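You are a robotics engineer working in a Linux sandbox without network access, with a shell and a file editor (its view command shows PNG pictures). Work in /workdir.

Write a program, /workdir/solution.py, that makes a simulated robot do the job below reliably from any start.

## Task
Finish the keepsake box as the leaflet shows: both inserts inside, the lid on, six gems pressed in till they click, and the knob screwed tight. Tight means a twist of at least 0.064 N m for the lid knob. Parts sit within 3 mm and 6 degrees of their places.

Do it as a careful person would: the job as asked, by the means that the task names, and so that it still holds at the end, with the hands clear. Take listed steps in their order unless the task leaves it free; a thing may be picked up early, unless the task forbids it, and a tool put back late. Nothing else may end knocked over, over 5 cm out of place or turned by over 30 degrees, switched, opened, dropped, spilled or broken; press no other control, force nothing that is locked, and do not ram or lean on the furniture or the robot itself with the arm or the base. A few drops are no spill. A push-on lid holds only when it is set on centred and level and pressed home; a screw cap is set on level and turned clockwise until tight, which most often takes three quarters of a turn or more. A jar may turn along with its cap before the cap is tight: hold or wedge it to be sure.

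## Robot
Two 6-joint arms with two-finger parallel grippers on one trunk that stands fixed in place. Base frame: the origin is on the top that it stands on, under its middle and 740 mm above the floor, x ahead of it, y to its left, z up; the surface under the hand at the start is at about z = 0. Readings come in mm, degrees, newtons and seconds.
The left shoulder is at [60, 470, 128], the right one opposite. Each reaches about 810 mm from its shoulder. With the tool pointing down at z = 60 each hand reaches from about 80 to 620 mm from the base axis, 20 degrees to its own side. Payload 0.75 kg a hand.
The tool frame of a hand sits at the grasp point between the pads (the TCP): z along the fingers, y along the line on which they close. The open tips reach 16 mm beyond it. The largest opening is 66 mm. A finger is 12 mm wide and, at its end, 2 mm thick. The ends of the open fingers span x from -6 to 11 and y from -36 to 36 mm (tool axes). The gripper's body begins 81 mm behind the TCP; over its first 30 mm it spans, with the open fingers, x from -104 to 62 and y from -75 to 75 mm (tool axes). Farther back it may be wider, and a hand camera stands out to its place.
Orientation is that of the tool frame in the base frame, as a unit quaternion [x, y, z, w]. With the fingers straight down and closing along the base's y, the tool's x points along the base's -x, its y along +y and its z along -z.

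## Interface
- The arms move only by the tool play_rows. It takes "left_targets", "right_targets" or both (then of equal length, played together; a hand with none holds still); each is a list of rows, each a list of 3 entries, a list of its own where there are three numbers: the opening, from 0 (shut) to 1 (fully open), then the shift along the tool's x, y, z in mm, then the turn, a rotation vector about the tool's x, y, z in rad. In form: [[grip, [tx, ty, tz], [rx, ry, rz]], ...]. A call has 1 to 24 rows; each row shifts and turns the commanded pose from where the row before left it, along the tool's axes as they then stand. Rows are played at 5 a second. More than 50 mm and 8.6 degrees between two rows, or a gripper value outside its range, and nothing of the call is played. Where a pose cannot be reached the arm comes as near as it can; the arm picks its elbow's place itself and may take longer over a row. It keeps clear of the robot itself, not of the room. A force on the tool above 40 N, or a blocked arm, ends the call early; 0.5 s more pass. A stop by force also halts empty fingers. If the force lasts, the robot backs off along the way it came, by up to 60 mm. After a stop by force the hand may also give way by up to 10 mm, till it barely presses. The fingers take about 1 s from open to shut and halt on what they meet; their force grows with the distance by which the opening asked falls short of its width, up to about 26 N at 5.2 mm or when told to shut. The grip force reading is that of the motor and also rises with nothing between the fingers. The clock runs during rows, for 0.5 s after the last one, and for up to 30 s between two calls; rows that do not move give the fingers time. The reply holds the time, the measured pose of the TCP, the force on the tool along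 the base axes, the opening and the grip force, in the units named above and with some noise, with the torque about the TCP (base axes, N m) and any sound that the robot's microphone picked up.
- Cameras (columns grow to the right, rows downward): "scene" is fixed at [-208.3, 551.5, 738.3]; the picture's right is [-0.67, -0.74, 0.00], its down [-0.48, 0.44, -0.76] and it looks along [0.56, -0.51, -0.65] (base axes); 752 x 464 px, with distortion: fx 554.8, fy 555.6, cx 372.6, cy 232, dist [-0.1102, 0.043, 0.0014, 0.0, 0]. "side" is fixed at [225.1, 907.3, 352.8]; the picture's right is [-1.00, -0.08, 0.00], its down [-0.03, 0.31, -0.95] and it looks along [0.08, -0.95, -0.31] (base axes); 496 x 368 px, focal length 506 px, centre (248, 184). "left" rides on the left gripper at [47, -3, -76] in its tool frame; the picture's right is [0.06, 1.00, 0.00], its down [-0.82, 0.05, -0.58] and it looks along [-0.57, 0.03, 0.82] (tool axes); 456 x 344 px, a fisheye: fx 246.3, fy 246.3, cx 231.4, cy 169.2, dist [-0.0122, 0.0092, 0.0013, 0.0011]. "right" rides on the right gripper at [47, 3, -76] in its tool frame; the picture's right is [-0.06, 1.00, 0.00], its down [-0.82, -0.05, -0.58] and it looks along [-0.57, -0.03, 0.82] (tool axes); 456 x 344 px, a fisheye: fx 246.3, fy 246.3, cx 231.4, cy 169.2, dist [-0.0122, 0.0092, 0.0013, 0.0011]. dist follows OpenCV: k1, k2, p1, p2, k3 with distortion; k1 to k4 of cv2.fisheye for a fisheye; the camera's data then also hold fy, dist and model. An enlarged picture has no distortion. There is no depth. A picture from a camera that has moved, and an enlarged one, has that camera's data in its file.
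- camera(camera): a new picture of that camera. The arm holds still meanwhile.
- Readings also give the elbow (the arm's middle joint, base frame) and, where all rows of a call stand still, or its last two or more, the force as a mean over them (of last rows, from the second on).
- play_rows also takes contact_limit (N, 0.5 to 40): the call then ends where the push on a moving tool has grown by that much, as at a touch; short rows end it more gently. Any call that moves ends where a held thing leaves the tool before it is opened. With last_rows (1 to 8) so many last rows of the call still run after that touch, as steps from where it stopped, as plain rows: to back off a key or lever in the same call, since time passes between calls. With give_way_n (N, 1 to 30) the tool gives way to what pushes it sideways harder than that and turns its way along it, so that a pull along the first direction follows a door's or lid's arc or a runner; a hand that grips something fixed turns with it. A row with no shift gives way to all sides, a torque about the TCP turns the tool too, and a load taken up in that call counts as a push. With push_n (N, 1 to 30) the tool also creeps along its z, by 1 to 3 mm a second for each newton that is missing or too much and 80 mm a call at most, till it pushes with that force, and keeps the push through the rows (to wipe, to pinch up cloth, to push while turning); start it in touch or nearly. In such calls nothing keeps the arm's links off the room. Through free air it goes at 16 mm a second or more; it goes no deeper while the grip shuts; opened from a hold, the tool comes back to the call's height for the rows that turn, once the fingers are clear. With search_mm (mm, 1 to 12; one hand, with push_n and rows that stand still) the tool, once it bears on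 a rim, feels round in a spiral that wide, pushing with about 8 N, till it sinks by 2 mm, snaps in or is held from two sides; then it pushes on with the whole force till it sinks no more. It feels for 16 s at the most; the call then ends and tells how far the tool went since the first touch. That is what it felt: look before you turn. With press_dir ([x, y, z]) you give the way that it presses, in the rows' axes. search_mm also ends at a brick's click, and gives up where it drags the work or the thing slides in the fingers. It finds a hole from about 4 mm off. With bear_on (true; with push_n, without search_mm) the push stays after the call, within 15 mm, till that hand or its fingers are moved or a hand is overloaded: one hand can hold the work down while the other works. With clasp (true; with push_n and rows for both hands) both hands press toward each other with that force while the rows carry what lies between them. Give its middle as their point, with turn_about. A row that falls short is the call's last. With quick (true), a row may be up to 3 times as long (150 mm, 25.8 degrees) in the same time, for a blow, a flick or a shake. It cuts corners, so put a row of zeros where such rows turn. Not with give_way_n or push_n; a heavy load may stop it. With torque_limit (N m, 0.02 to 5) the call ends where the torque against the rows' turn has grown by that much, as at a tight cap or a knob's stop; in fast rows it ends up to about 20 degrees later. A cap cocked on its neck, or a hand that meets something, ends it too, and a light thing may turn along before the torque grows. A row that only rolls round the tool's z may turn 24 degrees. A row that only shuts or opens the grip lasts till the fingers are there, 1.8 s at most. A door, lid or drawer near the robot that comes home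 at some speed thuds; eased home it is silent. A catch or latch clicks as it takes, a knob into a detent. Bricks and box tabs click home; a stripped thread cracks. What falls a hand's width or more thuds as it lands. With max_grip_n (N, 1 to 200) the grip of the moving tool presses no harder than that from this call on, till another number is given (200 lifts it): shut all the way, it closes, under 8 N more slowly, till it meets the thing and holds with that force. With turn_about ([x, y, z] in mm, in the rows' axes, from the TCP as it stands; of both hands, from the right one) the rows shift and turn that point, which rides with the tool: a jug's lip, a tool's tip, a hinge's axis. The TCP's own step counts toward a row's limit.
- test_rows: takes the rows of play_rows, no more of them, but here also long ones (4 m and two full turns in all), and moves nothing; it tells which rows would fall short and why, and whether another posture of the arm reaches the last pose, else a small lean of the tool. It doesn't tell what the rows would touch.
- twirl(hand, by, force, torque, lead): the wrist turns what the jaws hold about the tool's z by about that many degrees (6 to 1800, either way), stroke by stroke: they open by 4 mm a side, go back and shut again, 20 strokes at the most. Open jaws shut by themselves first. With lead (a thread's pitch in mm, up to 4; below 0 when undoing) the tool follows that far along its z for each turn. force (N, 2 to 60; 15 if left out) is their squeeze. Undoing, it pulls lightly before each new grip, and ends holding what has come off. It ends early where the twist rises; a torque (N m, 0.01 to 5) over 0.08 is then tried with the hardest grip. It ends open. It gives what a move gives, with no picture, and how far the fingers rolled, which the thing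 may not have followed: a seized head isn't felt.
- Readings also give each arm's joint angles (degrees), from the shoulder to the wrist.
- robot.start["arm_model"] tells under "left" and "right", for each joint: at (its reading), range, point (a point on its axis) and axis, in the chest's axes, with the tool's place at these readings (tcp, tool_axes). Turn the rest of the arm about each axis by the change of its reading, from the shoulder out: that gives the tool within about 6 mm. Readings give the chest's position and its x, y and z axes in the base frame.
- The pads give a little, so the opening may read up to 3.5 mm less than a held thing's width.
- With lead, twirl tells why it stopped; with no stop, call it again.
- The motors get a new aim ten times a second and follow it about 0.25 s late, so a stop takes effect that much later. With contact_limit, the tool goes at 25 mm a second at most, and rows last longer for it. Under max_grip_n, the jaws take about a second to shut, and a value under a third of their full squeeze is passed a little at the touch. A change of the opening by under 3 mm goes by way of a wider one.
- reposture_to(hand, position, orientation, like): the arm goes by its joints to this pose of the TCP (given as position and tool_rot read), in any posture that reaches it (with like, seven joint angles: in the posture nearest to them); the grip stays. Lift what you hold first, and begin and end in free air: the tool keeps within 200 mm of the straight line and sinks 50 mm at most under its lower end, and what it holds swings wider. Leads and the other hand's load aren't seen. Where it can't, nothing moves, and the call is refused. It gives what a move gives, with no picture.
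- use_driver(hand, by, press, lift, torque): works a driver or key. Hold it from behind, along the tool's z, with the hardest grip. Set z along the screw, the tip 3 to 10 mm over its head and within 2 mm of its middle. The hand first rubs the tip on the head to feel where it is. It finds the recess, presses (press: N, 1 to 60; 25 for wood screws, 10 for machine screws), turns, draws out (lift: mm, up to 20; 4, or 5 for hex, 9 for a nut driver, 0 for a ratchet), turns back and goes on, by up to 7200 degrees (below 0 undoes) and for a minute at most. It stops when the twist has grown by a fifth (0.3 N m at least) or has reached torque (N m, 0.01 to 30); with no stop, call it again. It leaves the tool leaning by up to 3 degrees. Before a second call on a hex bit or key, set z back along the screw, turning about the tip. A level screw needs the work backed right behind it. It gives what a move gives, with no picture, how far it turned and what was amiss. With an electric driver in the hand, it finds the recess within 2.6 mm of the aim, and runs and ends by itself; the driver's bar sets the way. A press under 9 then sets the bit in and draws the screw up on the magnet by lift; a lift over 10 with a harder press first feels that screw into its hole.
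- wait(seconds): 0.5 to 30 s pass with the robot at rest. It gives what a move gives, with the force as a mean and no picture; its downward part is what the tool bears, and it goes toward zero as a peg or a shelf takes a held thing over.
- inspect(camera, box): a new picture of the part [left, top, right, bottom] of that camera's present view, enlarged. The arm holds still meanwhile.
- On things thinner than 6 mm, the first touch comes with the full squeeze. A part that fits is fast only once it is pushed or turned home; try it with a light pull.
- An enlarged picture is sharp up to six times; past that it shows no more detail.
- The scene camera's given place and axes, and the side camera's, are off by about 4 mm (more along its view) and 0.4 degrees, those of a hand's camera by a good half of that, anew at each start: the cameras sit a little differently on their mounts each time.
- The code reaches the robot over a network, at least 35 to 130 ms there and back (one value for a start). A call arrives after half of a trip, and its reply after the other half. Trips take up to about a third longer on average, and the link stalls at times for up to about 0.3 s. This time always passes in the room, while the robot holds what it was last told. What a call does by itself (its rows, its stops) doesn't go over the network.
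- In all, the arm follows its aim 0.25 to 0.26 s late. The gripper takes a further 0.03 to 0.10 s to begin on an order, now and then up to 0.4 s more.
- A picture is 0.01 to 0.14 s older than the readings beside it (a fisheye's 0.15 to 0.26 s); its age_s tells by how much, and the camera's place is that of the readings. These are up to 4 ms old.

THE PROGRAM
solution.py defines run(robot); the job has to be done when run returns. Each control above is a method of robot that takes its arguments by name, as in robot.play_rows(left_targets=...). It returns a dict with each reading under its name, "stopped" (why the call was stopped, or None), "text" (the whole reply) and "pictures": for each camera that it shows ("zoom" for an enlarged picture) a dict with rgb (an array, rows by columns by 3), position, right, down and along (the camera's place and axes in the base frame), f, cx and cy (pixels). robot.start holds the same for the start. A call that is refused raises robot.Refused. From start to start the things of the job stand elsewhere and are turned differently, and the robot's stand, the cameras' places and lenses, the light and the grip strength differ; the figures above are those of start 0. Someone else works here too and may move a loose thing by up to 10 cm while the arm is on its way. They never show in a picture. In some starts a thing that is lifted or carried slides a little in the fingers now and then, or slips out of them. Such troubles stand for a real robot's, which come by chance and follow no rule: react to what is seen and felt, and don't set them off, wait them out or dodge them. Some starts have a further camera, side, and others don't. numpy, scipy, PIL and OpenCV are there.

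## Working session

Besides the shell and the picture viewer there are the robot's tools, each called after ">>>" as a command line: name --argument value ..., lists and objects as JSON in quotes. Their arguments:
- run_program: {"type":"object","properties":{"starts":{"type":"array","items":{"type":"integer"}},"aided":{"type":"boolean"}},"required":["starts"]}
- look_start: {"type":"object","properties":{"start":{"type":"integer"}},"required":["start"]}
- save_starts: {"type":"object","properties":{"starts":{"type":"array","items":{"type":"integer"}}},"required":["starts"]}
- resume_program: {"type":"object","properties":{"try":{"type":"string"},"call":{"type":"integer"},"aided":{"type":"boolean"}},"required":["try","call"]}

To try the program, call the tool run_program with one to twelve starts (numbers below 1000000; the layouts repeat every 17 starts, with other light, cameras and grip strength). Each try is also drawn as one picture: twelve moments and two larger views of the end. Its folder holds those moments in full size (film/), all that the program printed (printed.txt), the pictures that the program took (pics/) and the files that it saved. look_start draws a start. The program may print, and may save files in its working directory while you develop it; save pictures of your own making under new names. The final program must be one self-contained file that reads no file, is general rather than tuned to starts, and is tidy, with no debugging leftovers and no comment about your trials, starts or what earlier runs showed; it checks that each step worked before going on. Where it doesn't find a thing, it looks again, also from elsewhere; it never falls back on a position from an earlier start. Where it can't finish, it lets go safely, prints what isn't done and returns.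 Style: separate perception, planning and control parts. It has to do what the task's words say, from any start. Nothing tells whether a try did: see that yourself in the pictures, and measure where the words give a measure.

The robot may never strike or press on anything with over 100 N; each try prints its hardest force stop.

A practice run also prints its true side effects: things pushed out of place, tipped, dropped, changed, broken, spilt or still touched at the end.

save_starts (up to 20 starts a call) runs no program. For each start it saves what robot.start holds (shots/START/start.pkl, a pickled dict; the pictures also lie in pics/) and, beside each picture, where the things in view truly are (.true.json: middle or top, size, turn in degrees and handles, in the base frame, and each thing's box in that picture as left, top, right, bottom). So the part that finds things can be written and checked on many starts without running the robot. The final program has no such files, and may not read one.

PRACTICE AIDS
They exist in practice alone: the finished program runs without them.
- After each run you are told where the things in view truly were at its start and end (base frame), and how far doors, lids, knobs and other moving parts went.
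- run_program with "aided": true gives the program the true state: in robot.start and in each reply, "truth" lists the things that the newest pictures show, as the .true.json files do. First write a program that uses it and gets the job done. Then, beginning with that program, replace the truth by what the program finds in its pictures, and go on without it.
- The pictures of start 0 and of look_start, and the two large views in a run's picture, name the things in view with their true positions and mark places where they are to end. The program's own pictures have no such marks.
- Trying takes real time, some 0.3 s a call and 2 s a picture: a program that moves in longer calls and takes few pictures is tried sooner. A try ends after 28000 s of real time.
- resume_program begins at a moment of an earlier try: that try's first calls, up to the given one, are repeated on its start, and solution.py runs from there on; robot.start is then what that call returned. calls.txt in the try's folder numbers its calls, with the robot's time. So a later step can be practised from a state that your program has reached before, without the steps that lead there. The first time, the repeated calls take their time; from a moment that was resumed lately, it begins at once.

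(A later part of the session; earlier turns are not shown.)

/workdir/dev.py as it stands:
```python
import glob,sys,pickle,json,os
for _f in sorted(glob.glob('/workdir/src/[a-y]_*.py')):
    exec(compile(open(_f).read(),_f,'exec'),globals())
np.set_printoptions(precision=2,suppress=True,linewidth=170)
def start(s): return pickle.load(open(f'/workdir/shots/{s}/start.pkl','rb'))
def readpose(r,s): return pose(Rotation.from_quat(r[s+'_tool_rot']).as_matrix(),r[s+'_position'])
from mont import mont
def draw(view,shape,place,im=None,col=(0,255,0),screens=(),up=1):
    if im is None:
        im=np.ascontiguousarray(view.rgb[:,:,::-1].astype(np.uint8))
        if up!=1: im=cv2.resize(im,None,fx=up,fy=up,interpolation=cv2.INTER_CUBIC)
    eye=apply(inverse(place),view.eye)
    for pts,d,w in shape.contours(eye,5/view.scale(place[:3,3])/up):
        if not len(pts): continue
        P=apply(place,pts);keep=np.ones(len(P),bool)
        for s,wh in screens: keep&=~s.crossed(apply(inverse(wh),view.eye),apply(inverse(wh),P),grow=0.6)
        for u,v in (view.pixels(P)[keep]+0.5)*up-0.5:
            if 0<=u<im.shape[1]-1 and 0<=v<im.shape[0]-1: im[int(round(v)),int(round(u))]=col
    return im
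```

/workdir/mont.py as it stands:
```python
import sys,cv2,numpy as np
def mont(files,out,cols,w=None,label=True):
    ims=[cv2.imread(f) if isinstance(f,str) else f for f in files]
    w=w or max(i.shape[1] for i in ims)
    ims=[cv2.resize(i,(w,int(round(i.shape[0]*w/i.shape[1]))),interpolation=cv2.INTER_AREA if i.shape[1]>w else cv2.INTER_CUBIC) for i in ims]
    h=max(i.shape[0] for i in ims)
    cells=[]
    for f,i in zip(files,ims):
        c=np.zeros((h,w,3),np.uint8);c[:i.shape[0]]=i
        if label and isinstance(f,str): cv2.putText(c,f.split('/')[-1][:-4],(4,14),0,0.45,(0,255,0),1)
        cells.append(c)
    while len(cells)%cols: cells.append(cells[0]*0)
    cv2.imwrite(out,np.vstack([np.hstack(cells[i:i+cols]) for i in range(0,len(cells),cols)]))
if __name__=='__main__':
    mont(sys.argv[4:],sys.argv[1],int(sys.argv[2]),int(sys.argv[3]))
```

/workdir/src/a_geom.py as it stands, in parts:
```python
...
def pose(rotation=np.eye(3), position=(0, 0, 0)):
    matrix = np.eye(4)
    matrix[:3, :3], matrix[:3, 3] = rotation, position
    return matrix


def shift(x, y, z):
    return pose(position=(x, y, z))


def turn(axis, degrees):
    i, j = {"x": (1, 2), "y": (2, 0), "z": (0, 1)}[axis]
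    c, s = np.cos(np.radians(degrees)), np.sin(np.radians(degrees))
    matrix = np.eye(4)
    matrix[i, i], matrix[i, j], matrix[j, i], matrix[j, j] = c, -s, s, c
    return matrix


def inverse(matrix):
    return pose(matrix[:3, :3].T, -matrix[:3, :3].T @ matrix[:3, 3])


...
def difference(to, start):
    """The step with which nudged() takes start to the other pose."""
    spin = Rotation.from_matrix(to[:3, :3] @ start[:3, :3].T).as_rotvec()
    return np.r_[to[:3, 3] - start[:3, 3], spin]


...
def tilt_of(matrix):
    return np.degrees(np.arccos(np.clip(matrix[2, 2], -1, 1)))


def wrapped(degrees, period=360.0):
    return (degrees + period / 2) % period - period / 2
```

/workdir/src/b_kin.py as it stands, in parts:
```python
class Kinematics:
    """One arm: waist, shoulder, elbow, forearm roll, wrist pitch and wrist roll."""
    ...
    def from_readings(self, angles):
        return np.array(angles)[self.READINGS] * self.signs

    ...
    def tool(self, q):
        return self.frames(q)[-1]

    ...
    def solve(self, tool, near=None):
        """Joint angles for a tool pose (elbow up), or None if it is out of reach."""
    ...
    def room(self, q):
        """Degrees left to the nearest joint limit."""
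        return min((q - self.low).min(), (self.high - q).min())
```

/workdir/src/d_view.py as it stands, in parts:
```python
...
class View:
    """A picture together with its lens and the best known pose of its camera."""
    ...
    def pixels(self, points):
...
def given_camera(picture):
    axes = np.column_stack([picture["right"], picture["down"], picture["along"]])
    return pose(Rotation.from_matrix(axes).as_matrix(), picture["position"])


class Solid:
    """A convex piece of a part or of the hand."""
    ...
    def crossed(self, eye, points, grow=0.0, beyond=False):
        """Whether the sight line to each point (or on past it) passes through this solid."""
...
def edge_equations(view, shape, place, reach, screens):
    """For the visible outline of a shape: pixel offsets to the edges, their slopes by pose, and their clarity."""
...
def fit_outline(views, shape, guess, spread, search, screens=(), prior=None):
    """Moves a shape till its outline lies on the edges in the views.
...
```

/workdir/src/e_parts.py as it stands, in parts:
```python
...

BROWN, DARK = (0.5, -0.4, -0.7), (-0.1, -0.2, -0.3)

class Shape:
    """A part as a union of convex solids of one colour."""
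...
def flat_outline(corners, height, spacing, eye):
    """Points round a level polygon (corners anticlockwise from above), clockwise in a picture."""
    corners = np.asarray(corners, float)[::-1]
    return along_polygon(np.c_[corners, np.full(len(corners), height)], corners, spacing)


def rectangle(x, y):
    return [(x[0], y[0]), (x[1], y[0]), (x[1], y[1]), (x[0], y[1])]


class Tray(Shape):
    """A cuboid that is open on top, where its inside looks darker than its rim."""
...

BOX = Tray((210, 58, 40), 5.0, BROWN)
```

```bash
cd /workdir
cat > exp_head.py <<'EOF'
import pickle
LOG=[]
class XArm:
    def __init__(s,robot,side):
        s.robot=robot;s.side=side;s.k=Kinematics(robot.start,side);s.read(robot.start);s.cq=s.q.copy();s.grip=1.0
        s.M=inverse(s.T)@given_camera(robot.start['pictures'][side]);s.v0=View(robot.start['pictures'][side])
    def read(s,r):
        s.T=pose(Rotation.from_quat(r[s.side+'_tool_rot']).as_matrix(),r[s.side+'_position']);s.last=r
        s.q=s.k.solve(s.T,near=s.k.from_readings(r[s.side+'_joint angles']))
    def play(s,qs,tag='',**kw):
        rows=[];T=s.k.tool(s.cq)
        for q in qs:
            N=s.k.tool(q);d=inverse(T)@N;T=N
            rows.append([s.grip,[float(x) for x in d[:3,3]],[float(x) for x in Rotation.from_matrix(d[:3,:3]).as_rotvec()]])
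        for i in range(0,len(rows),24):
            r=s.robot.play_rows(**{s.side+'_targets':rows[i:i+24]},**kw)
            if r['stopped']: break
        s.cq=np.array(qs[-1]);s.read(r)
        LOG.append(dict(tag=tag,side=s.side,cq=s.cq,q=s.q,r={k:v for k,v in r.items() if k!='pictures'}))
        if r['stopped']: s.cq=s.q.copy()
        return r
    def path(s,T,step=30):
        q1=s.k.solve(T)
        assert q1 is not None and s.k.room(q1)>0,(T,q1)
        T0=s.k.tool(s.cq)
        n=max(1,int(np.ceil(np.linalg.norm(T[:3,3]-T0[:3,3])/step)),int(np.ceil((np.abs(q1-s.cq)[[0,3,4,5]].sum())/7)))
        qs=[]
        for t in np.arange(1,n+1)/n:
            ql=s.cq+t*(q1-s.cq);W=s.k.tool(ql);W[:3,3]=T0[:3,3]+t*(T[:3,3]-T0[:3,3])
            q=s.k.solve(W,near=ql);qs.append(ql if q is None else q)
        return qs
    def goto(s,T,still=0,tag='m',**kw):
        qs=s.path(T);return s.play(qs+qs[-1:]*still,tag,**kw)
    def pic(s,tag,box=None,cam=None):
        cam=cam or s.side
        r=s.robot.camera(camera=cam) if box is None else s.robot.inspect(camera=cam,box=[int(x) for x in box])
        LOG.append(dict(tag=tag,side=s.side,cq=s.cq,r=r,pic=True,last={k:v for k,v in s.last.items() if k!='pictures'}))
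        return r
    def zoom(s,X,tag,pad=20,cam=None):
        if cam is None: s.v0.camera=s.T@s.M;v=s.v0
        else: v=View(s.robot.start['pictures'][cam])
        uv=v.pixels(X)
        b=[*np.clip(uv.min(0)-pad,0,v.size-10),*np.clip(uv.max(0)+pad,10,v.size)]
        return s.pic(tag,b,cam)
def down(p,yaw=0,tilt=0,roll=0):
    return shift(*p)@turn('z',yaw)@turn('y',180+tilt)@turn('x',roll)
def corners(t):
    c=np.array(t['centre']);s=np.array(t['size'])/2
    return np.array([c+turn('z',t['yaw'])[:3,:3]@(s*[a,b,d]) for a in(-1,1) for b in (-1,1) for d in (-1,1)])
def truth(r):
    T={}
    for t in r['truth']: T.setdefault(t['name'],[]).append(t)
    return T
def run(robot):
    try: main(robot)
    finally: pickle.dump(LOG,open('log.pkl','wb'))
EOF
cat > mkexp.sh <<'EOF'
#!/bin/bash
cat /workdir/src/[a-e]_*.py /workdir/exp_head.py $1 > /workdir/solution.py
EOF
chmod +x mkexp.sh; cat > e1.py <<'EOF'
def main(robot):
    L=XArm(robot,'left');R=XArm(robot,'right');T=truth(robot.start)
    rng=np.random.default_rng(0)
    R.goto(down([300,-330,200]))
    L.goto(down([300,60,150]),still=2)
    q0=L.cq.copy()
    for j in range(6):
        for a in (2,0.0,-2,-1.7,-1.4,-1.1,-0.8,-0.5,0):
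            L.play([q0+np.eye(6)[j]*a]*3,tag='ramp%d'%j)
    D=np.array([0.4,0.55,0.8,0.3,0.6,0.45])
    for name,pat in (('d1',[1.5,-1.3,1.1,-0.9,0.7,-0.5,0.3,0]),('d2',[1.5,1.5,-1.25,-1.25,1,1,-.8,-.8,.6,.6,-.4,-.4,.2,0]),('d3',[3,-2.7,2.4,-2.1,1.8,-1.5,1.2,-0.9,0.6,-0.3,0]),('d0',[0,0,0])):
        for i in range(5):
            q=q0+rng.uniform(-1.5,1.5,6)
            L.play([q]+[q+D*a*[1,1,-1,1,1,1] for a in pat],tag=name)
    for A in (L,R):
        for w in (1,0.75,0.5,0.25,0.1):
            A.grip=w;A.play([A.cq]*6,tag='grip');A.pic('grip',[135,85,325,215])
        A.grip=1
    lid=T['keepsake box lid'][0];c=np.array(lid['centre']);P=shift(*c)@turn('z',wrapped(lid['yaw']-90,180))
    for yaw,tilt,off in ((0,0,[-50,0,130]),(0,-25,[-90,0,110]),(-90,0,[0,60,130]),(0,0,[-10,55,60]),(0,-30,[-45,55,50]),(0,0,[-10,-55,60]),(0,-30,[-45,0,50]),(-90,-25,[0,95,60]),(-90,0,[0,-20,60])):
        L.goto(P@down(off,yaw,tilt),still=3)
        if off[2]>100: L.zoom(corners(lid),'lid')
        else: L.pic('lid',[140,30,320,210])
    L.goto(P@down([0,0,120]))
    for A,names in ((L,['ring insert']),(R,['earring insert','lid knob','oval gem','square gem','round gem'])):
        for n in names:
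            t=min(T[n],key=lambda t:np.linalg.norm(np.array(t['centre'][:2])-[300,-200]));c=np.array(t['centre'])
            yaw=wrapped(t['yaw']+90,180) if 'insert' in n else 0
            A.goto(down([c[0],c[1],150],yaw))
            for y,tilt,d in ((0,0,60),(0,-30,55),(90 if A is R else -90,-30,55),(45 if A is R else -45,-10,55)):
                W=down(c,yaw+y,tilt)@shift(-5-d*0.4,0,-d-(25 if 'insert' in n else 0))
                try: A.goto(W,still=3)
                except AssertionError: continue
                A.zoom(corners(t),n,pad=22)
            A.goto(down([c[0],c[1],150],yaw))
EOF
./mkexp.sh e1.py
```

```text
(no output)
```

>>> run_program --starts '[12]' --aided true

```text
start 12: the program ran to its end; ended at 362 s after 186 calls; force stops 0; side effects: none; picture: runs/006_start12/film.png
truly, at the start (base frame, mm): ring insert middle [167.0, 309.0, 20.0], turned 57.0 degrees; earring insert middle [230.0, -280.0, 18.0], turned -10.0 degrees; keepsake box lid middle [400.0, 263.0, 20.0], turned -88.0 degrees; oval gem middle [309.0, 249.0, 14.0], turned 93.0 degrees; oval gem middle [409.0, -84.0, 14.0], turned -85.0 degrees; square gem middle [271.0, -194.0, 14.0], turned 61.0 degrees; square gem middle [184.0, -102.0, 14.0], turned 21.0 degrees; round gem middle [316.0, -54.0, 14.0], turned 162.0 degrees; round gem middle [173.0, -201.0, 14.0], turned 38.0 degrees; lid knob middle [397.0, -133.0, 22.0], turned 111.0 degrees; yellow oval gem middle [270.0, -123.0, 14.0], turned -70.0 degrees; keepsake box middle [320.0, 87.0, 28.0], turned -90.0 degrees; keepsake box project board middle [300.0, 87.0, 4.0], turned -90.0 degrees; keepsake box leaflet middle [550.0, 87.0, 133.0], turned -90.0 degrees; red square gem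 middle [215.0, -178.0, 14.0], turned -70.0 degrees
truly, at the end (base frame, mm): ring insert middle [167.0, 309.0, 20.0], turned 57.0 degrees; earring insert middle [230.0, -280.0, 18.0], turned -10.0 degrees; keepsake box lid middle [400.0, 263.0, 20.0], turned -88.0 degrees; oval gem middle [309.0, 249.0, 14.0], turned 93.0 degrees; oval gem middle [409.0, -84.0, 14.0], turned -85.0 degrees; square gem middle [271.0, -194.0, 14.0], turned 61.0 degrees; square gem middle [184.0, -102.0, 14.0], turned 21.0 degrees; round gem middle [316.0, -54.0, 14.0], turned 162.0 degrees; round gem middle [173.0, -201.0, 14.0], turned 38.0 degrees; lid knob middle [397.0, -133.0, 22.0], turned 111.0 degrees; red square gem middle [215.0, -178.0, 14.0], turned -70.0 degrees; yellow oval gem middle [270.0, -123.0, 14.0], turned -70.0 degrees; keepsake box project board middle [300.0, 87.0, 4.0], turned -90.0 degrees; keepsake box middle [320.0, 87.0, 28.0], turned -90.0 degrees; pink t-shirt middle [276.0, 626.0, 32.0], its own corners (two of the hem, then the upper outer ends) [[191.0, 612.0, 2.0], [268.0, 630.0, 1.0], [324.0, 528.0, 1.0], [219.0, 700.0, 1.0]], the middle of its top edge [366.0, 599.0, 2.0], 20% lying open; keepsake box leaflet middle [550.0, 87.0, 133.0], turned -90.0 degrees
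```

```bash
cd /workdir && cat > t4.py <<'EOF'
from dev import *
L=pickle.load(open('runs/006_start12/log.pkl','rb'))
k=Kinematics(start(12),'left')
for j in range(6):
    print(j,np.array([(e['q']-e['cq'])[j] for e in L if e['tag']=='ramp%d'%j]))
for n in ('d0','d1','d2','d3'):
    E=[e for e in L if e['tag']==n]
    print(n,'q err mean',np.mean([e['q']-e['cq'] for e in E],0),'sd',np.std([e['q']-e['cq'] for e in E],0))
    print('   ',*[difference(k.tool(e['q']),k.tool(e['cq']))[:3].round(1) for e in E])
ims=[e['r']['pictures']['zoom']['rgb'][:,:,::-1] for e in L if e.get('pic') and e['tag']=='lid']
mont(ims,'v/a.png',3,456)
ims=[e['r']['pictures']['zoom']['rgb'][:,:,::-1] for e in L if e.get('pic') and e['tag'] not in('lid','grip')]
mont(ims,'v/b.png',6,228);print([e['tag'] for e in L if e.get('pic') and e['tag'] not in('lid','grip')])
EOF
python3 t4.py
```

```text
0 [-0.22 -0.03 -0.05 -0.35 -0.32 -0.33 -0.48 -0.4  -0.22]
1 [-0.01  1.03  1.3   0.99  0.57  0.36  0.04 -0.24 -0.21]
2 [-0.18  0.45  0.89  0.44  0.08 -0.14 -0.31 -0.31 -0.11]
3 [0.25 0.51 0.91 0.52 0.47 0.17 0.44 0.14 0.31]
4 [ 0.06  0.05  0.15 -0.34  0.11 -0.19 -0.2   0.29 -0.03]
5 [-0.25  0.35  0.12 -0.13 -0.43 -0.53 -0.54 -0.77 -0.58]
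d0 q err mean [-0.22  0.35 -0.2   0.59  0.01 -0.19] sd [0.12 0.53 0.51 0.11 0.14 0.33]
    [-1.1  0.7 -1.3] [ 2.5 -0.5  2.7] [-1.2  0.8 -2. ] [ 2.4 -1.6 -1.5] [ 0.5 -2.7 -7.1]
d1 q err mean [-0.03  0.51 -0.18  0.58 -0.01 -0.29] sd [0.09 0.37 0.11 0.12 0.2  0.11]
    [ 1.7 -0.9 -6.7] [ 2.   0.3 -1. ] [ 2.2 -1.4 -6.9] [ 1.7  1.7 -0.6] [ 2.4  0.3 -1.2]
d2 q err mean [-0.13  0.58 -0.14  0.6  -0.1  -0.27] sd [0.09 0.08 0.19 0.07 0.1  0.14]
    [ 1.3 -0.5 -3.5] [ 2.4 -0.4 -4.3] [ 1.9 -1.3 -3. ] [ 0.5 -0.9 -3.4] [ 1.   0.8 -6. ]
d3 q err mean [-0.09  0.69 -0.19  0.54  0.1  -0.23] sd [0.05 0.09 0.2  0.04 0.1  0.08]
    [ 1.7 -0.8 -4. ] [ 0.7  0.4 -3.9] [ 1.4 -0.7 -4. ] [ 1.2  0.1 -6.4] [ 1.5  1.3 -5.3]
['ring insert', 'ring insert', 'ring insert', 'ring insert', 'earring insert', 'earring insert', 'earring insert', 'earring insert', 'lid knob', 'lid knob', 'lid knob', 'lid knob', 'oval gem', 'oval gem', 'oval gem', 'oval gem', 'square gem', 'square gem', 'square gem', 'square gem', 'round gem', 'round gem', 'round gem', 'round gem']
```

View /workdir/v/a.png

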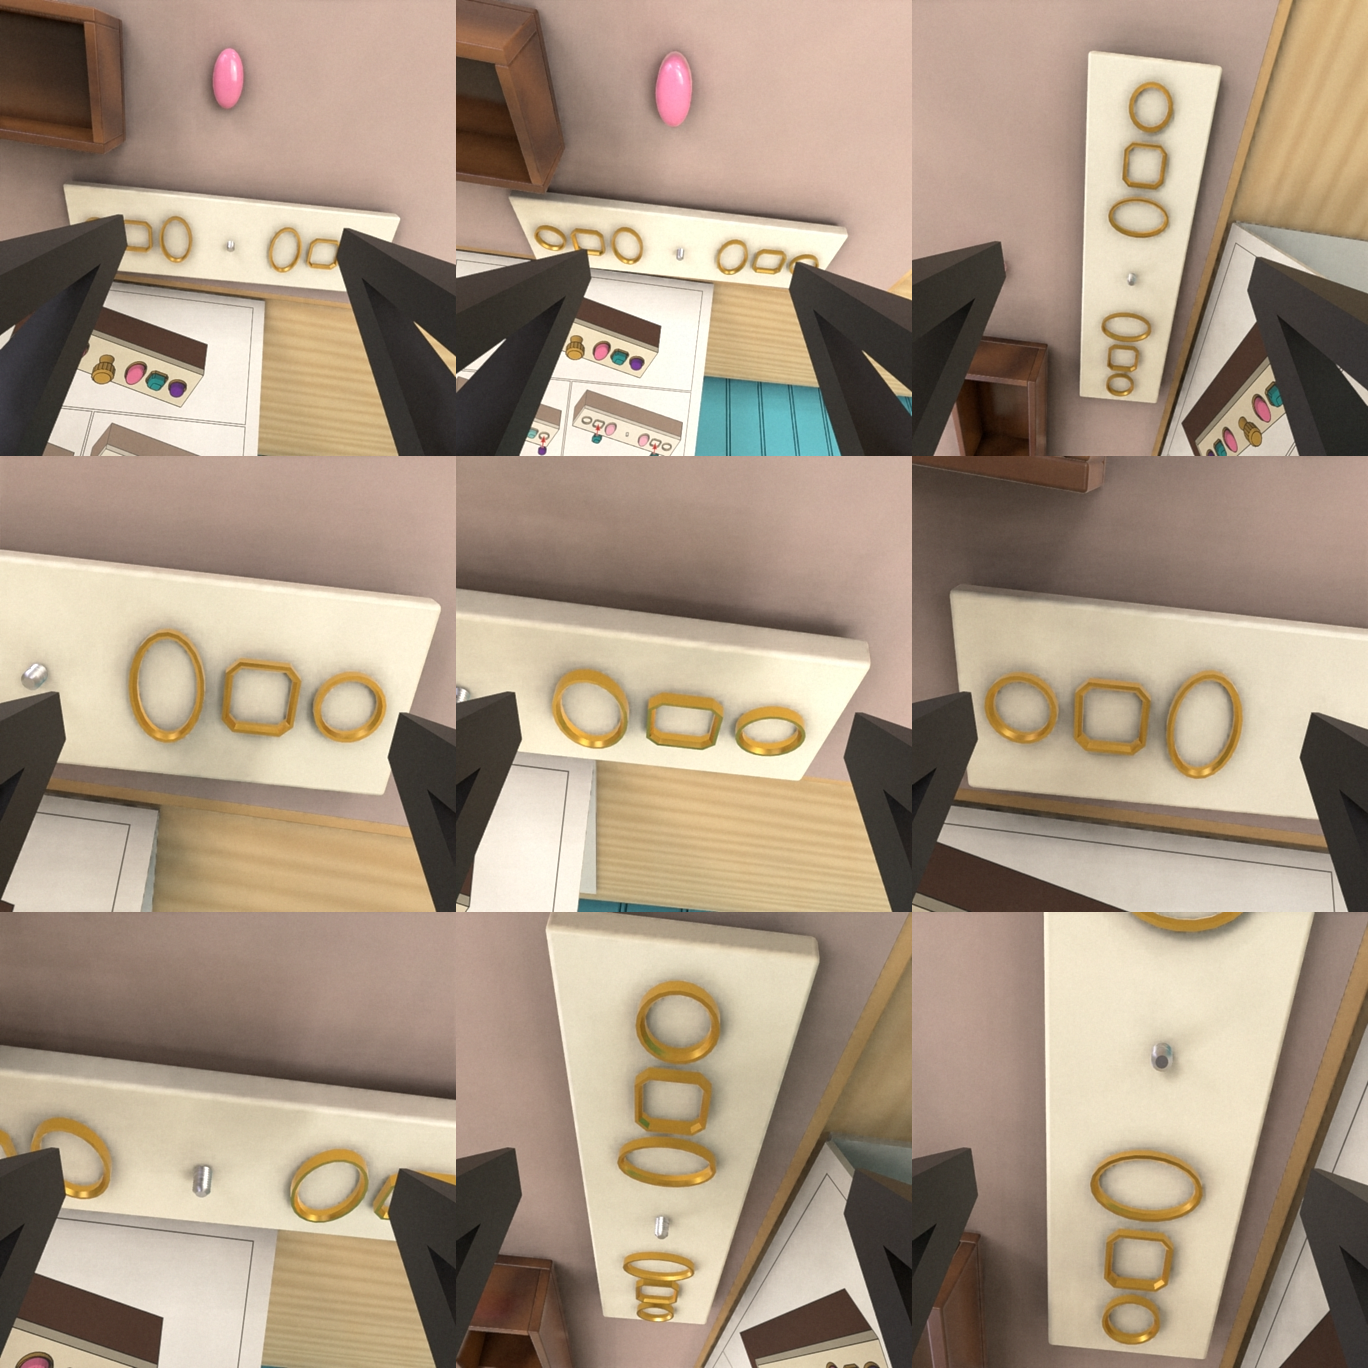

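View /workdir/v/b.png

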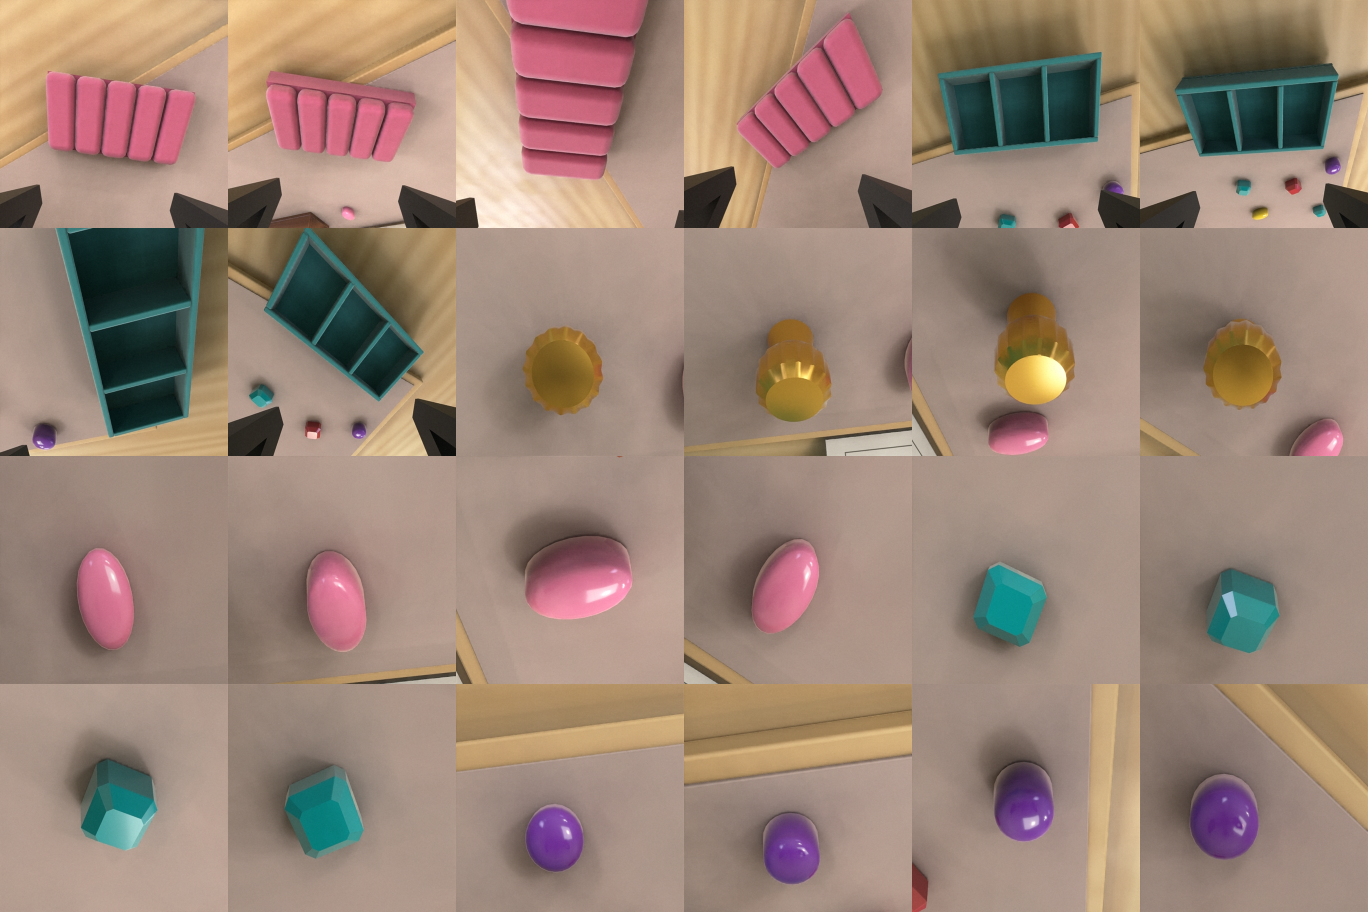

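```bash
cd /workdir && python3 - <<'EOF'
p='src/e_parts.py';s=open(p).read()
s=s.replace('BROWN, DARK = (0.5, -0.4, -0.7), (-0.1, -0.2, -0.3)','''BROWN, DARK, CREAM = (0.5, -0.4, -0.7), (-0.1, -0.2, -0.3), (-0.5, 0.9, 0.2)
GOLD, PINK, TEAL, PURPLE = (0.4, 0.3, -0.7), (0.7, -1.0, 0.3), (-0.7, 0.4, 0.3), (0.1, -0.9, 0.7)''')
s=s[:s.index('BOX = Tray')]
s+='''def ellipse(x, y, count=32):
    angles = np.arange(count) * 2 * np.pi / count
    return np.c_[x * np.cos(angles), y * np.sin(angles)]


def octagon(half, cut):
    near = half - cut
    return np.array([(half, -near), (half, near), (near, half), (-near, half),
                     (-half, near), (-half, -near), (-near, -half), (near, -half)])


def stack(*levels):
    """The convex solid round level outlines, each given with its height."""
    return Solid(np.vstack([np.c_[corners, np.full(len(corners), z)] for corners, z in levels]))


def inside(corners, points):
    sides = np.roll(corners, -1, axis=0) - corners
    reach = points[:, None] - corners
    return (sides[:, 0] * reach[..., 1] - sides[:, 1] * reach[..., 0] >= 0).all(axis=1)


class Bezel(Shape):
    """A gold ring on the lid with a chamfered mouth; grown(d) is its outline, d mm outside the bore."""

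    def __init__(self, grown, at, foot, height, wall, chamfer):
        top = foot + height
        super().__init__([stack((grown(wall) + at, foot), (grown(wall) + at, top))], GOLD)
        self.bore = [(grown(0) + at, foot), (grown(0) + at, top - chamfer), (grown(chamfer) + at, top)]

    def contours(self, eye, spacing):
        points, directions = [], []
        for corners, z in self.bore:
            rim, along = flat_outline(corners, z, spacing, eye)
            seen = np.ones(len(rim), bool)
            for other, level in self.bore:
                if level != z:
                    seen &= inside(other, (eye + (rim - eye) * (level - eye[2]) / (z - eye[2]))[:, :2])
            points.append(rim[seen])
            directions.append(along[seen])
        return super().contours(eye, spacing) + [(np.vstack(points), np.vstack(directions), -np.array(GOLD))]


class Group:
    """Shapes that belong together; each may hide the outline of the others."""

    def __init__(self, base, fittings, spacing):
        self.base, self.fittings, self.spacing = base, fittings, spacing
        self.solids = [solid for shape in [base] + fittings for solid in shape.solids]
        self.vertices = np.vstack([solid.vertices for solid in self.solids])

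    def contours(self, eye, spacing):
        result = []
        for shape in [self.base] + self.fittings:
            for points, directions, colour in shape.contours(eye, max(spacing, shape.spacing)):
                free = np.ones(len(points), bool)
                for other in self.fittings:
                    if other is not shape:
                        free &= ~other.solids[0].crossed(eye, points, grow=0.5, beyond=True)
                result.append((points[free], directions[free], colour))
        return result


BOX = Tray((210, 58, 40), 5.0, BROWN)
'''
open(p,'w').write(s)
EOF
cat > t5.py <<'EOF'
from dev import *
L=pickle.load(open('runs/006_start12/log.pkl','rb'))
def lid(p):
    top=14
    b=p['bev']
    slab=Shape([stack((rectangle((b-105,105-b),(b-29,29-b)),top),(rectangle((-105,105),(-29,29)),top-b),(rectangle((-105,105),(-29,29)),top-p['slab']+b),(rectangle((b-105,105-b),(b-29,29-b)),top-p['slab']))],CREAM,2.5)
    F=[]
    for s in (-1,1):
        for g,x in ((lambda d:ellipse(p['oa']+d,p['ob']+d),p['x1']),(lambda d:octagon(p['sq']+d,p['cut']+0.586*d),p['x2']),(lambda d:ellipse(p['r']+d,p['r']+d),p['x3'])):
            F.append(Bezel(g,np.array([s*x,0]),top,p['h'],p['wall'],p['ch']))
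    return Group(slab,F,1.0)
def refine(make,p,views,places,spread,keys,rounds=3,h=0.1):
    # Gauss-Newton on shape parameters with poses eliminated
    for it in range(rounds):
        sh=make(p)
        fits=[fit_outline([v],sh,T,spread,1.0) for v,T in zip(views,places)];places[:]=[f.place for f in fits]
        def cost(pp):
            sh=make(pp);c=0
            for v,T in zip(views,places):
                o,s,cl=edge_equations(v,sh,T,3,())
                w=cl/(1+(o/1.2)**2)
                st=np.linalg.solve((s*w[:,None]).T@s+np.diag(1/np.r_[spread[:3],np.radians(spread[3:])]**2),s.T@(w*o))
                c+=(cl*np.exp(-.5*((o-s@st)/0.9)**2)).sum()/len(o)
            return -c/len(views)
        c0=cost(p)
        for k in keys:
            a,b=cost({**p,k:p[k]-2*h}),cost({**p,k:p[k]+2*h})
            cur=a+b-2*c0
            d=np.clip(-2*h*(b-a)/2/cur if cur>0 else np.sign(a-b)*3*h,-4*h,4*h)
            c1=cost({**p,k:p[k]+d})
            if c1<c0: p[k]+=d;c0=c1
        print('%.3f'%c0,{k:round(float(v),2) for k,v in p.items()},np.array([f.support for f in fits]))
    return p
if __name__=='__main__':
    p=dict(bev=1.,slab=8.,oa=8.3,ob=13.8,sq=8.3,cut=3.,r=7.8,x1=35.,x2=60.,x3=84.,h=4.,wall=2.,ch=1.2)
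    views=[View(e['r']['pictures']['zoom']) for e in L if e.get('pic') and e['tag']=='lid']
    G=shift(400,263,8)@turn('z',92);places=[]
    for v in views:
        fs=[fit_outline([v],lid(p),shift(a,b,0)@G,[10,10,5,3,3,3],7,prior=G) for a in(-8,0,8) for b in (-8,0,8)]
        places.append(max(fs,key=lambda f:f.support).place)
    p=refine(lid,p,views,places,np.array([10,10,10,4,4,4.]),list(p),5)
    mont([draw(views[i],lid(p),places[i],up=2,col=(255,0,0))[200:650,100:900] for i in (3,4,6,7)],'v/a.png',2,700)
    pickle.dump(places,open('v/lidplaces.pkl','wb'))
EOF
time python3 t5.py
```

```text
-0.662 {'bev': 1.03, 'slab': 7.97, 'oa': 8.17, 'ob': 13.8, 'sq': 8.08, 'cut': 2.7, 'r': 7.53, 'x1': 34.64, 'x2': 60.11, 'x3': 84.4, 'h': 3.6, 'wall': 1.94, 'ch': 1.32} [0.58 0.78 0.77 0.6  0.72 0.64 0.6  0.74 0.68]
-0.685 {'bev': 1.02, 'slab': 8.16, 'oa': 8.2, 'ob': 13.8, 'sq': 8.16, 'cut': 2.3, 'r': 7.75, 'x1': 34.69, 'x2': 60.2, 'x3': 84.67, 'h': 3.6, 'wall': 1.86, 'ch': 1.24} [0.58 0.79 0.76 0.73 0.84 0.74 0.69 0.77 0.73]
-0.703 {'bev': 1.21, 'slab': 8.33, 'oa': 8.3, 'ob': 13.78, 'sq': 8.16, 'cut': 2.3, 'r': 7.8, 'x1': 34.69, 'x2': 60.28, 'x3': 84.89, 'h': 3.64, 'wall': 1.85, 'ch': 1.22} [0.57 0.79 0.81 0.75 0.87 0.77 0.7  0.8  0.75]
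-0.714 {'bev': 1.36, 'slab': 8.49, 'oa': 8.32, 'ob': 13.78, 'sq': 8.18, 'cut': 2.28, 'r': 7.85, 'x1': 34.8, 'x2': 60.42, 'x3': 85.17, 'h': 3.64, 'wall': 1.85, 'ch': 1.18} [0.58 0.79 0.82 0.78 0.86 0.8  0.69 0.83 0.77]
-0.723 {'bev': 1.47, 'slab': 8.61, 'oa': 8.35, 'ob': 13.78, 'sq': 8.2, 'cut': 2.32, 'r': 7.88, 'x1': 34.85, 'x2': 60.62, 'x3': 85.53, 'h': 3.66, 'wall': 1.85, 'ch': 1.18} [0.58 0.79 0.84 0.79 0.86 0.82 0.7  0.85 0.78]
real	0m23.882s
user	0m23.903s
sys	0m0.104s
```

View /workdir/v/a.png

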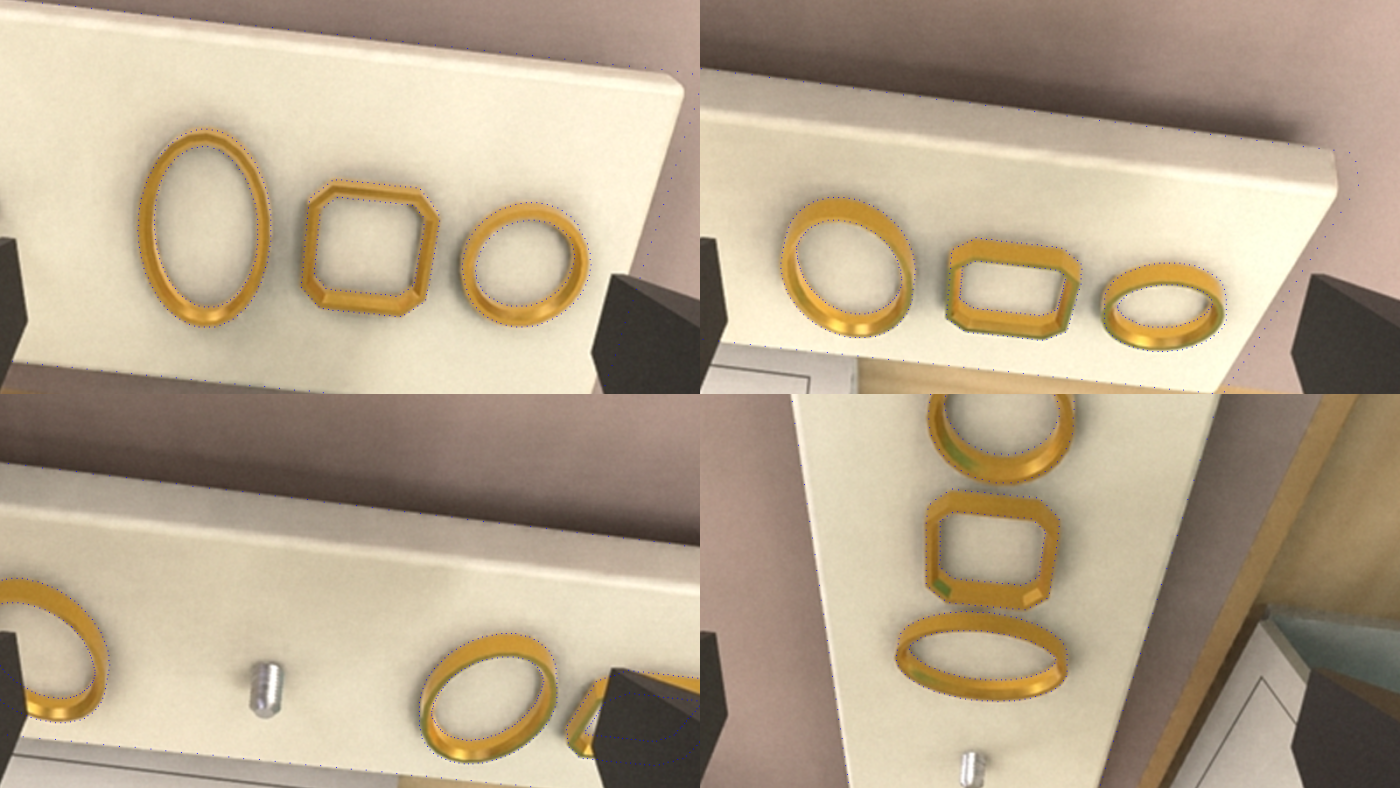

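```bash
cd /workdir && sed -i "s/p=dict(bev=1.*/p=dict(bev=1.2,slab=8.5,oa=8.45,ob=14,sq=8.4,cut=2.4,r=8,x1=36.,x2=62.3,x3=88.,h=3.7,wall=1.9,ch=1.2)/; s/list(p),5)/list(p),6)/" t5.py && python3 t5.py | tail -3
cat > t6.py <<'EOF'
from dev import *
from t5 import refine
L6=pickle.load(open('runs/006_start12/log.pkl','rb'));L5=pickle.load(open('runs/005_start0/log.pkl','rb'))
def V(L,tag): return [View(e['r']['pictures']['zoom']) for e in L if e.get('pic') and e['tag']==tag]
def dome(a,b,p):
    lv=[(ellipse(a-p['c'],b-p['c']),0),(ellipse(a,b),p['c'])]
    for t in np.radians([0,20,40,60,80]): lv.append((ellipse(a*np.cos(t)**p['e'],b*np.cos(t)**p['e']),p['w']+(p['h']-p['w'])*np.sin(t)))
    return stack(*lv)
M={'oval gem':(lambda p:Shape([dome(p['a'],p['b'],p)],PINK),dict(a=8,b=13.5,w=8,h=13,c=0.5,e=1.),(409,-84,8,-85)),
'round gem':(lambda p:Shape([dome(p['a'],p['a'],p)],PURPLE),dict(a=7.5,w=8,h=13,c=0.5,e=1.),(173,-201,8,38)),
'square gem':(lambda p:Shape([stack((octagon(p['a'],p['cut']),0),(octagon(p['a'],p['cut']),p['w']),(octagon(p['t'],p['tc']),p['h']))],TEAL),dict(a=8,cut=2.3,w=8,h=13,t=5,tc=1.4),(271,-194,8,61)),
'lid knob':(lambda p:Shape([stack((ellipse(p['r0'],p['r0']),p['z0']),(ellipse(p['r'],p['r']),p['z1']),(ellipse(p['r'],p['r']),p['z2']),(ellipse(p['r3'],p['r3']),29)),stack((ellipse(p['f'],p['f']),0),(ellipse(p['n'],p['n']),p['z0']))],GOLD),dict(r0=7,z0=12.5,r=11.7,z1=17,z2=25,r3=9,f=7.7,n=5.5),(397,-133,8,0)),
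'ring insert':(lambda p:Shape([stack((rectangle((-48,48),(-23,23)),0),(rectangle((-48,48),(-23,23)),p['h']),(rectangle((p['i']-48,48-p['i']),(p['j']-23,23-p['j'])),p['w']),(rectangle((p['k']-48,48-p['k']),(p['k']-23,23-p['k'])),24))],PINK,1.5),dict(h=10,i=1,j=1,w=20,k=4),(167,309,8,57)),
'earring insert':(lambda p:Tray((96,46,22),p['w'],TEAL),dict(w=2.5),(230,-280,7,-10))}
ims=[]
for n,(mk,p,g) in M.items():
    views=V(L6,n);G=shift(*g[:3])@turn('z',g[3]);places=[]
    sp=np.array([10,10,2,1.5,1.5,8.]) if 'insert' not in n else np.array([10,10,5,8,8,5.])
    for v in views:
        fs=[fit_outline([v],mk(p),shift(a,b,0)@G,sp,5,prior=G) for a in(-8,0,8) for b in (-8,0,8)]
        places.append(max(fs,key=lambda f:f.support).place)
    print(n,[ (T[:3,3].round(1),round(tilt_of(T))) for T in places])
    p=refine(mk,p,views,places,sp,[k for k in p if k not in 'ab' and k!='h' or n=='ring insert'],2,h=0.15 if n!='lid knob' else .3)
    ims+=[draw(views[i],mk(p),places[i],col=(255,255,0)) for i in (1,2)]
    if 'insert' not in n: ims[-2:]=[cv2.resize(i[70:430,50:410],(456,456)) for i in ims[-2:]]
mont(ims,'v/a.png',4,350)
EOF
python3 t6.py
```

```text
-0.807 {'bev': 0.46, 'slab': 8.72, 'oa': 8.58, 'ob': 14.14, 'sq': 8.37, 'cut': 2.35, 'r': 8.02, 'x1': 36.19, 'x2': 62.35, 'x3': 87.39, 'h': 3.73, 'wall': 1.81, 'ch': 1.2} [0.64 0.85 0.94 0.86 0.94 0.88 0.72 0.93 0.93]
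-0.808 {'bev': 0.48, 'slab': 8.7, 'oa': 8.56, 'ob': 14.14, 'sq': 8.37, 'cut': 2.35, 'r': 8.02, 'x1': 36.19, 'x2': 62.35, 'x3': 87.38, 'h': 3.76, 'wall': 1.81, 'ch': 1.22} [0.64 0.85 0.94 0.87 0.94 0.88 0.72 0.93 0.94]
-0.808 {'bev': 0.48, 'slab': 8.68, 'oa': 8.56, 'ob': 14.14, 'sq': 8.37, 'cut': 2.35, 'r': 8.01, 'x1': 36.19, 'x2': 62.32, 'x3': 87.38, 'h': 3.76, 'wall': 1.8, 'ch': 1.22} [0.64 0.84 0.94 0.87 0.94 0.88 0.72 0.93 0.94]
oval gem [(array([412.9, -88.4,   8.5]), 1), (array([413. , -87.3,  10.6]), 2), (array([408.7, -85.5,   7.8]), 1), (array([412.9, -86.1,   6.6]), 1)]
-0.721 {'a': 8.0, 'b': 13.5, 'w': 8.27, 'h': 13.0, 'c': 0.5, 'e': 1.1} [0.97 0.68 0.53 0.81]
-0.726 {'a': 8.0, 'b': 13.5, 'w': 8.51, 'h': 13.0, 'c': 0.42, 'e': 1.1} [0.97 0.69 0.53 0.82]
round gem [(array([ 179.3, -206.7,    5.5]), 2), (array([ 183.4, -204. ,    8. ]), 0), (array([ 174.2, -202.2,    5.6]), 0), (array([ 179.3, -204.5,    6.7]), 1)]
-0.703 {'a': 7.5, 'w': 8.0, 'h': 13.0, 'c': 1.1, 'e': 1.0} [0.96 0.69 0.58 0.59]
-0.738 {'a': 7.5, 'w': 8.02, 'h': 13.0, 'c': 1.55, 'e': 1.2} [0.98 0.72 0.63 0.7 ]
square gem [(array([ 279.8, -201.3,    6.3]), 0), (array([ 280. , -198. ,    6.7]), 1), (array([ 270.7, -194.5,    6.9]), 1), (array([ 276.9, -195.7,    8.2]), 0)]
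-0.541 {'a': 8.0, 'cut': 1.7, 'w': 8.6, 'h': 13.0, 't': 5.1, 'tc': 1.4} [0.39 0.6  0.66 0.43]
-0.547 {'a': 8.0, 'cut': 1.91, 'w': 8.71, 'h': 13.0, 't': 5.1, 'tc': 1.4} [0.4  0.71 0.7  0.43]
lid knob [(array([ 400.9, -137.2,    7.4]), 0), (array([ 402. , -136.7,    8.5]), 2), (array([ 396.7, -134.3,    6.9]), 1), (array([ 399.6, -135.6,    7.1]), 2)]
-0.598 {'r0': 6.1, 'z0': 12.5, 'r': 11.76, 'z1': 17.78, 'z2': 25.0, 'r3': 8.96, 'f': 7.83, 'n': 6.4} [0.63 0.73 0.72 0.58]
-0.611 {'r0': 6.1, 'z0': 11.6, 'r': 11.78, 'z1': 18.03, 'z2': 24.88, 'r3': 8.96, 'f': 7.92, 'n': 6.4} [0.64 0.79 0.79 0.6 ]
ring insert [(array([171.8, 310.3,   4.8]), 2), (array([169.8, 305. ,   8.5]), 3), (array([168.4, 316.1,   5.3]), 4), (array([172.1, 308.3,   5.2]), 4)]
-0.706 {'h': 10.07, 'i': 0.87, 'j': 1.0, 'w': 20.0, 'k': 4.38} [0.83 0.82 0.73 0.69]
-0.704 {'h': 10.05, 'i': 0.83, 'j': 1.0, 'w': 20.0, 'k': 4.38} [0.83 0.85 0.72 0.69]
earring insert [(array([ 234.1, -281.2,    6.8]), 13), (array([ 229.5, -278.1,    4. ]), 12), (array([ 227.3, -281.4,    6.6]), 13), (array([ 230.4, -283.9,    5.6]), 3)]
-0.753 {'w': 2.73} [0.77 0.87 0.81 0.7 ]
-0.761 {'w': 2.8} [0.82 0.88 0.81 0.74]
```

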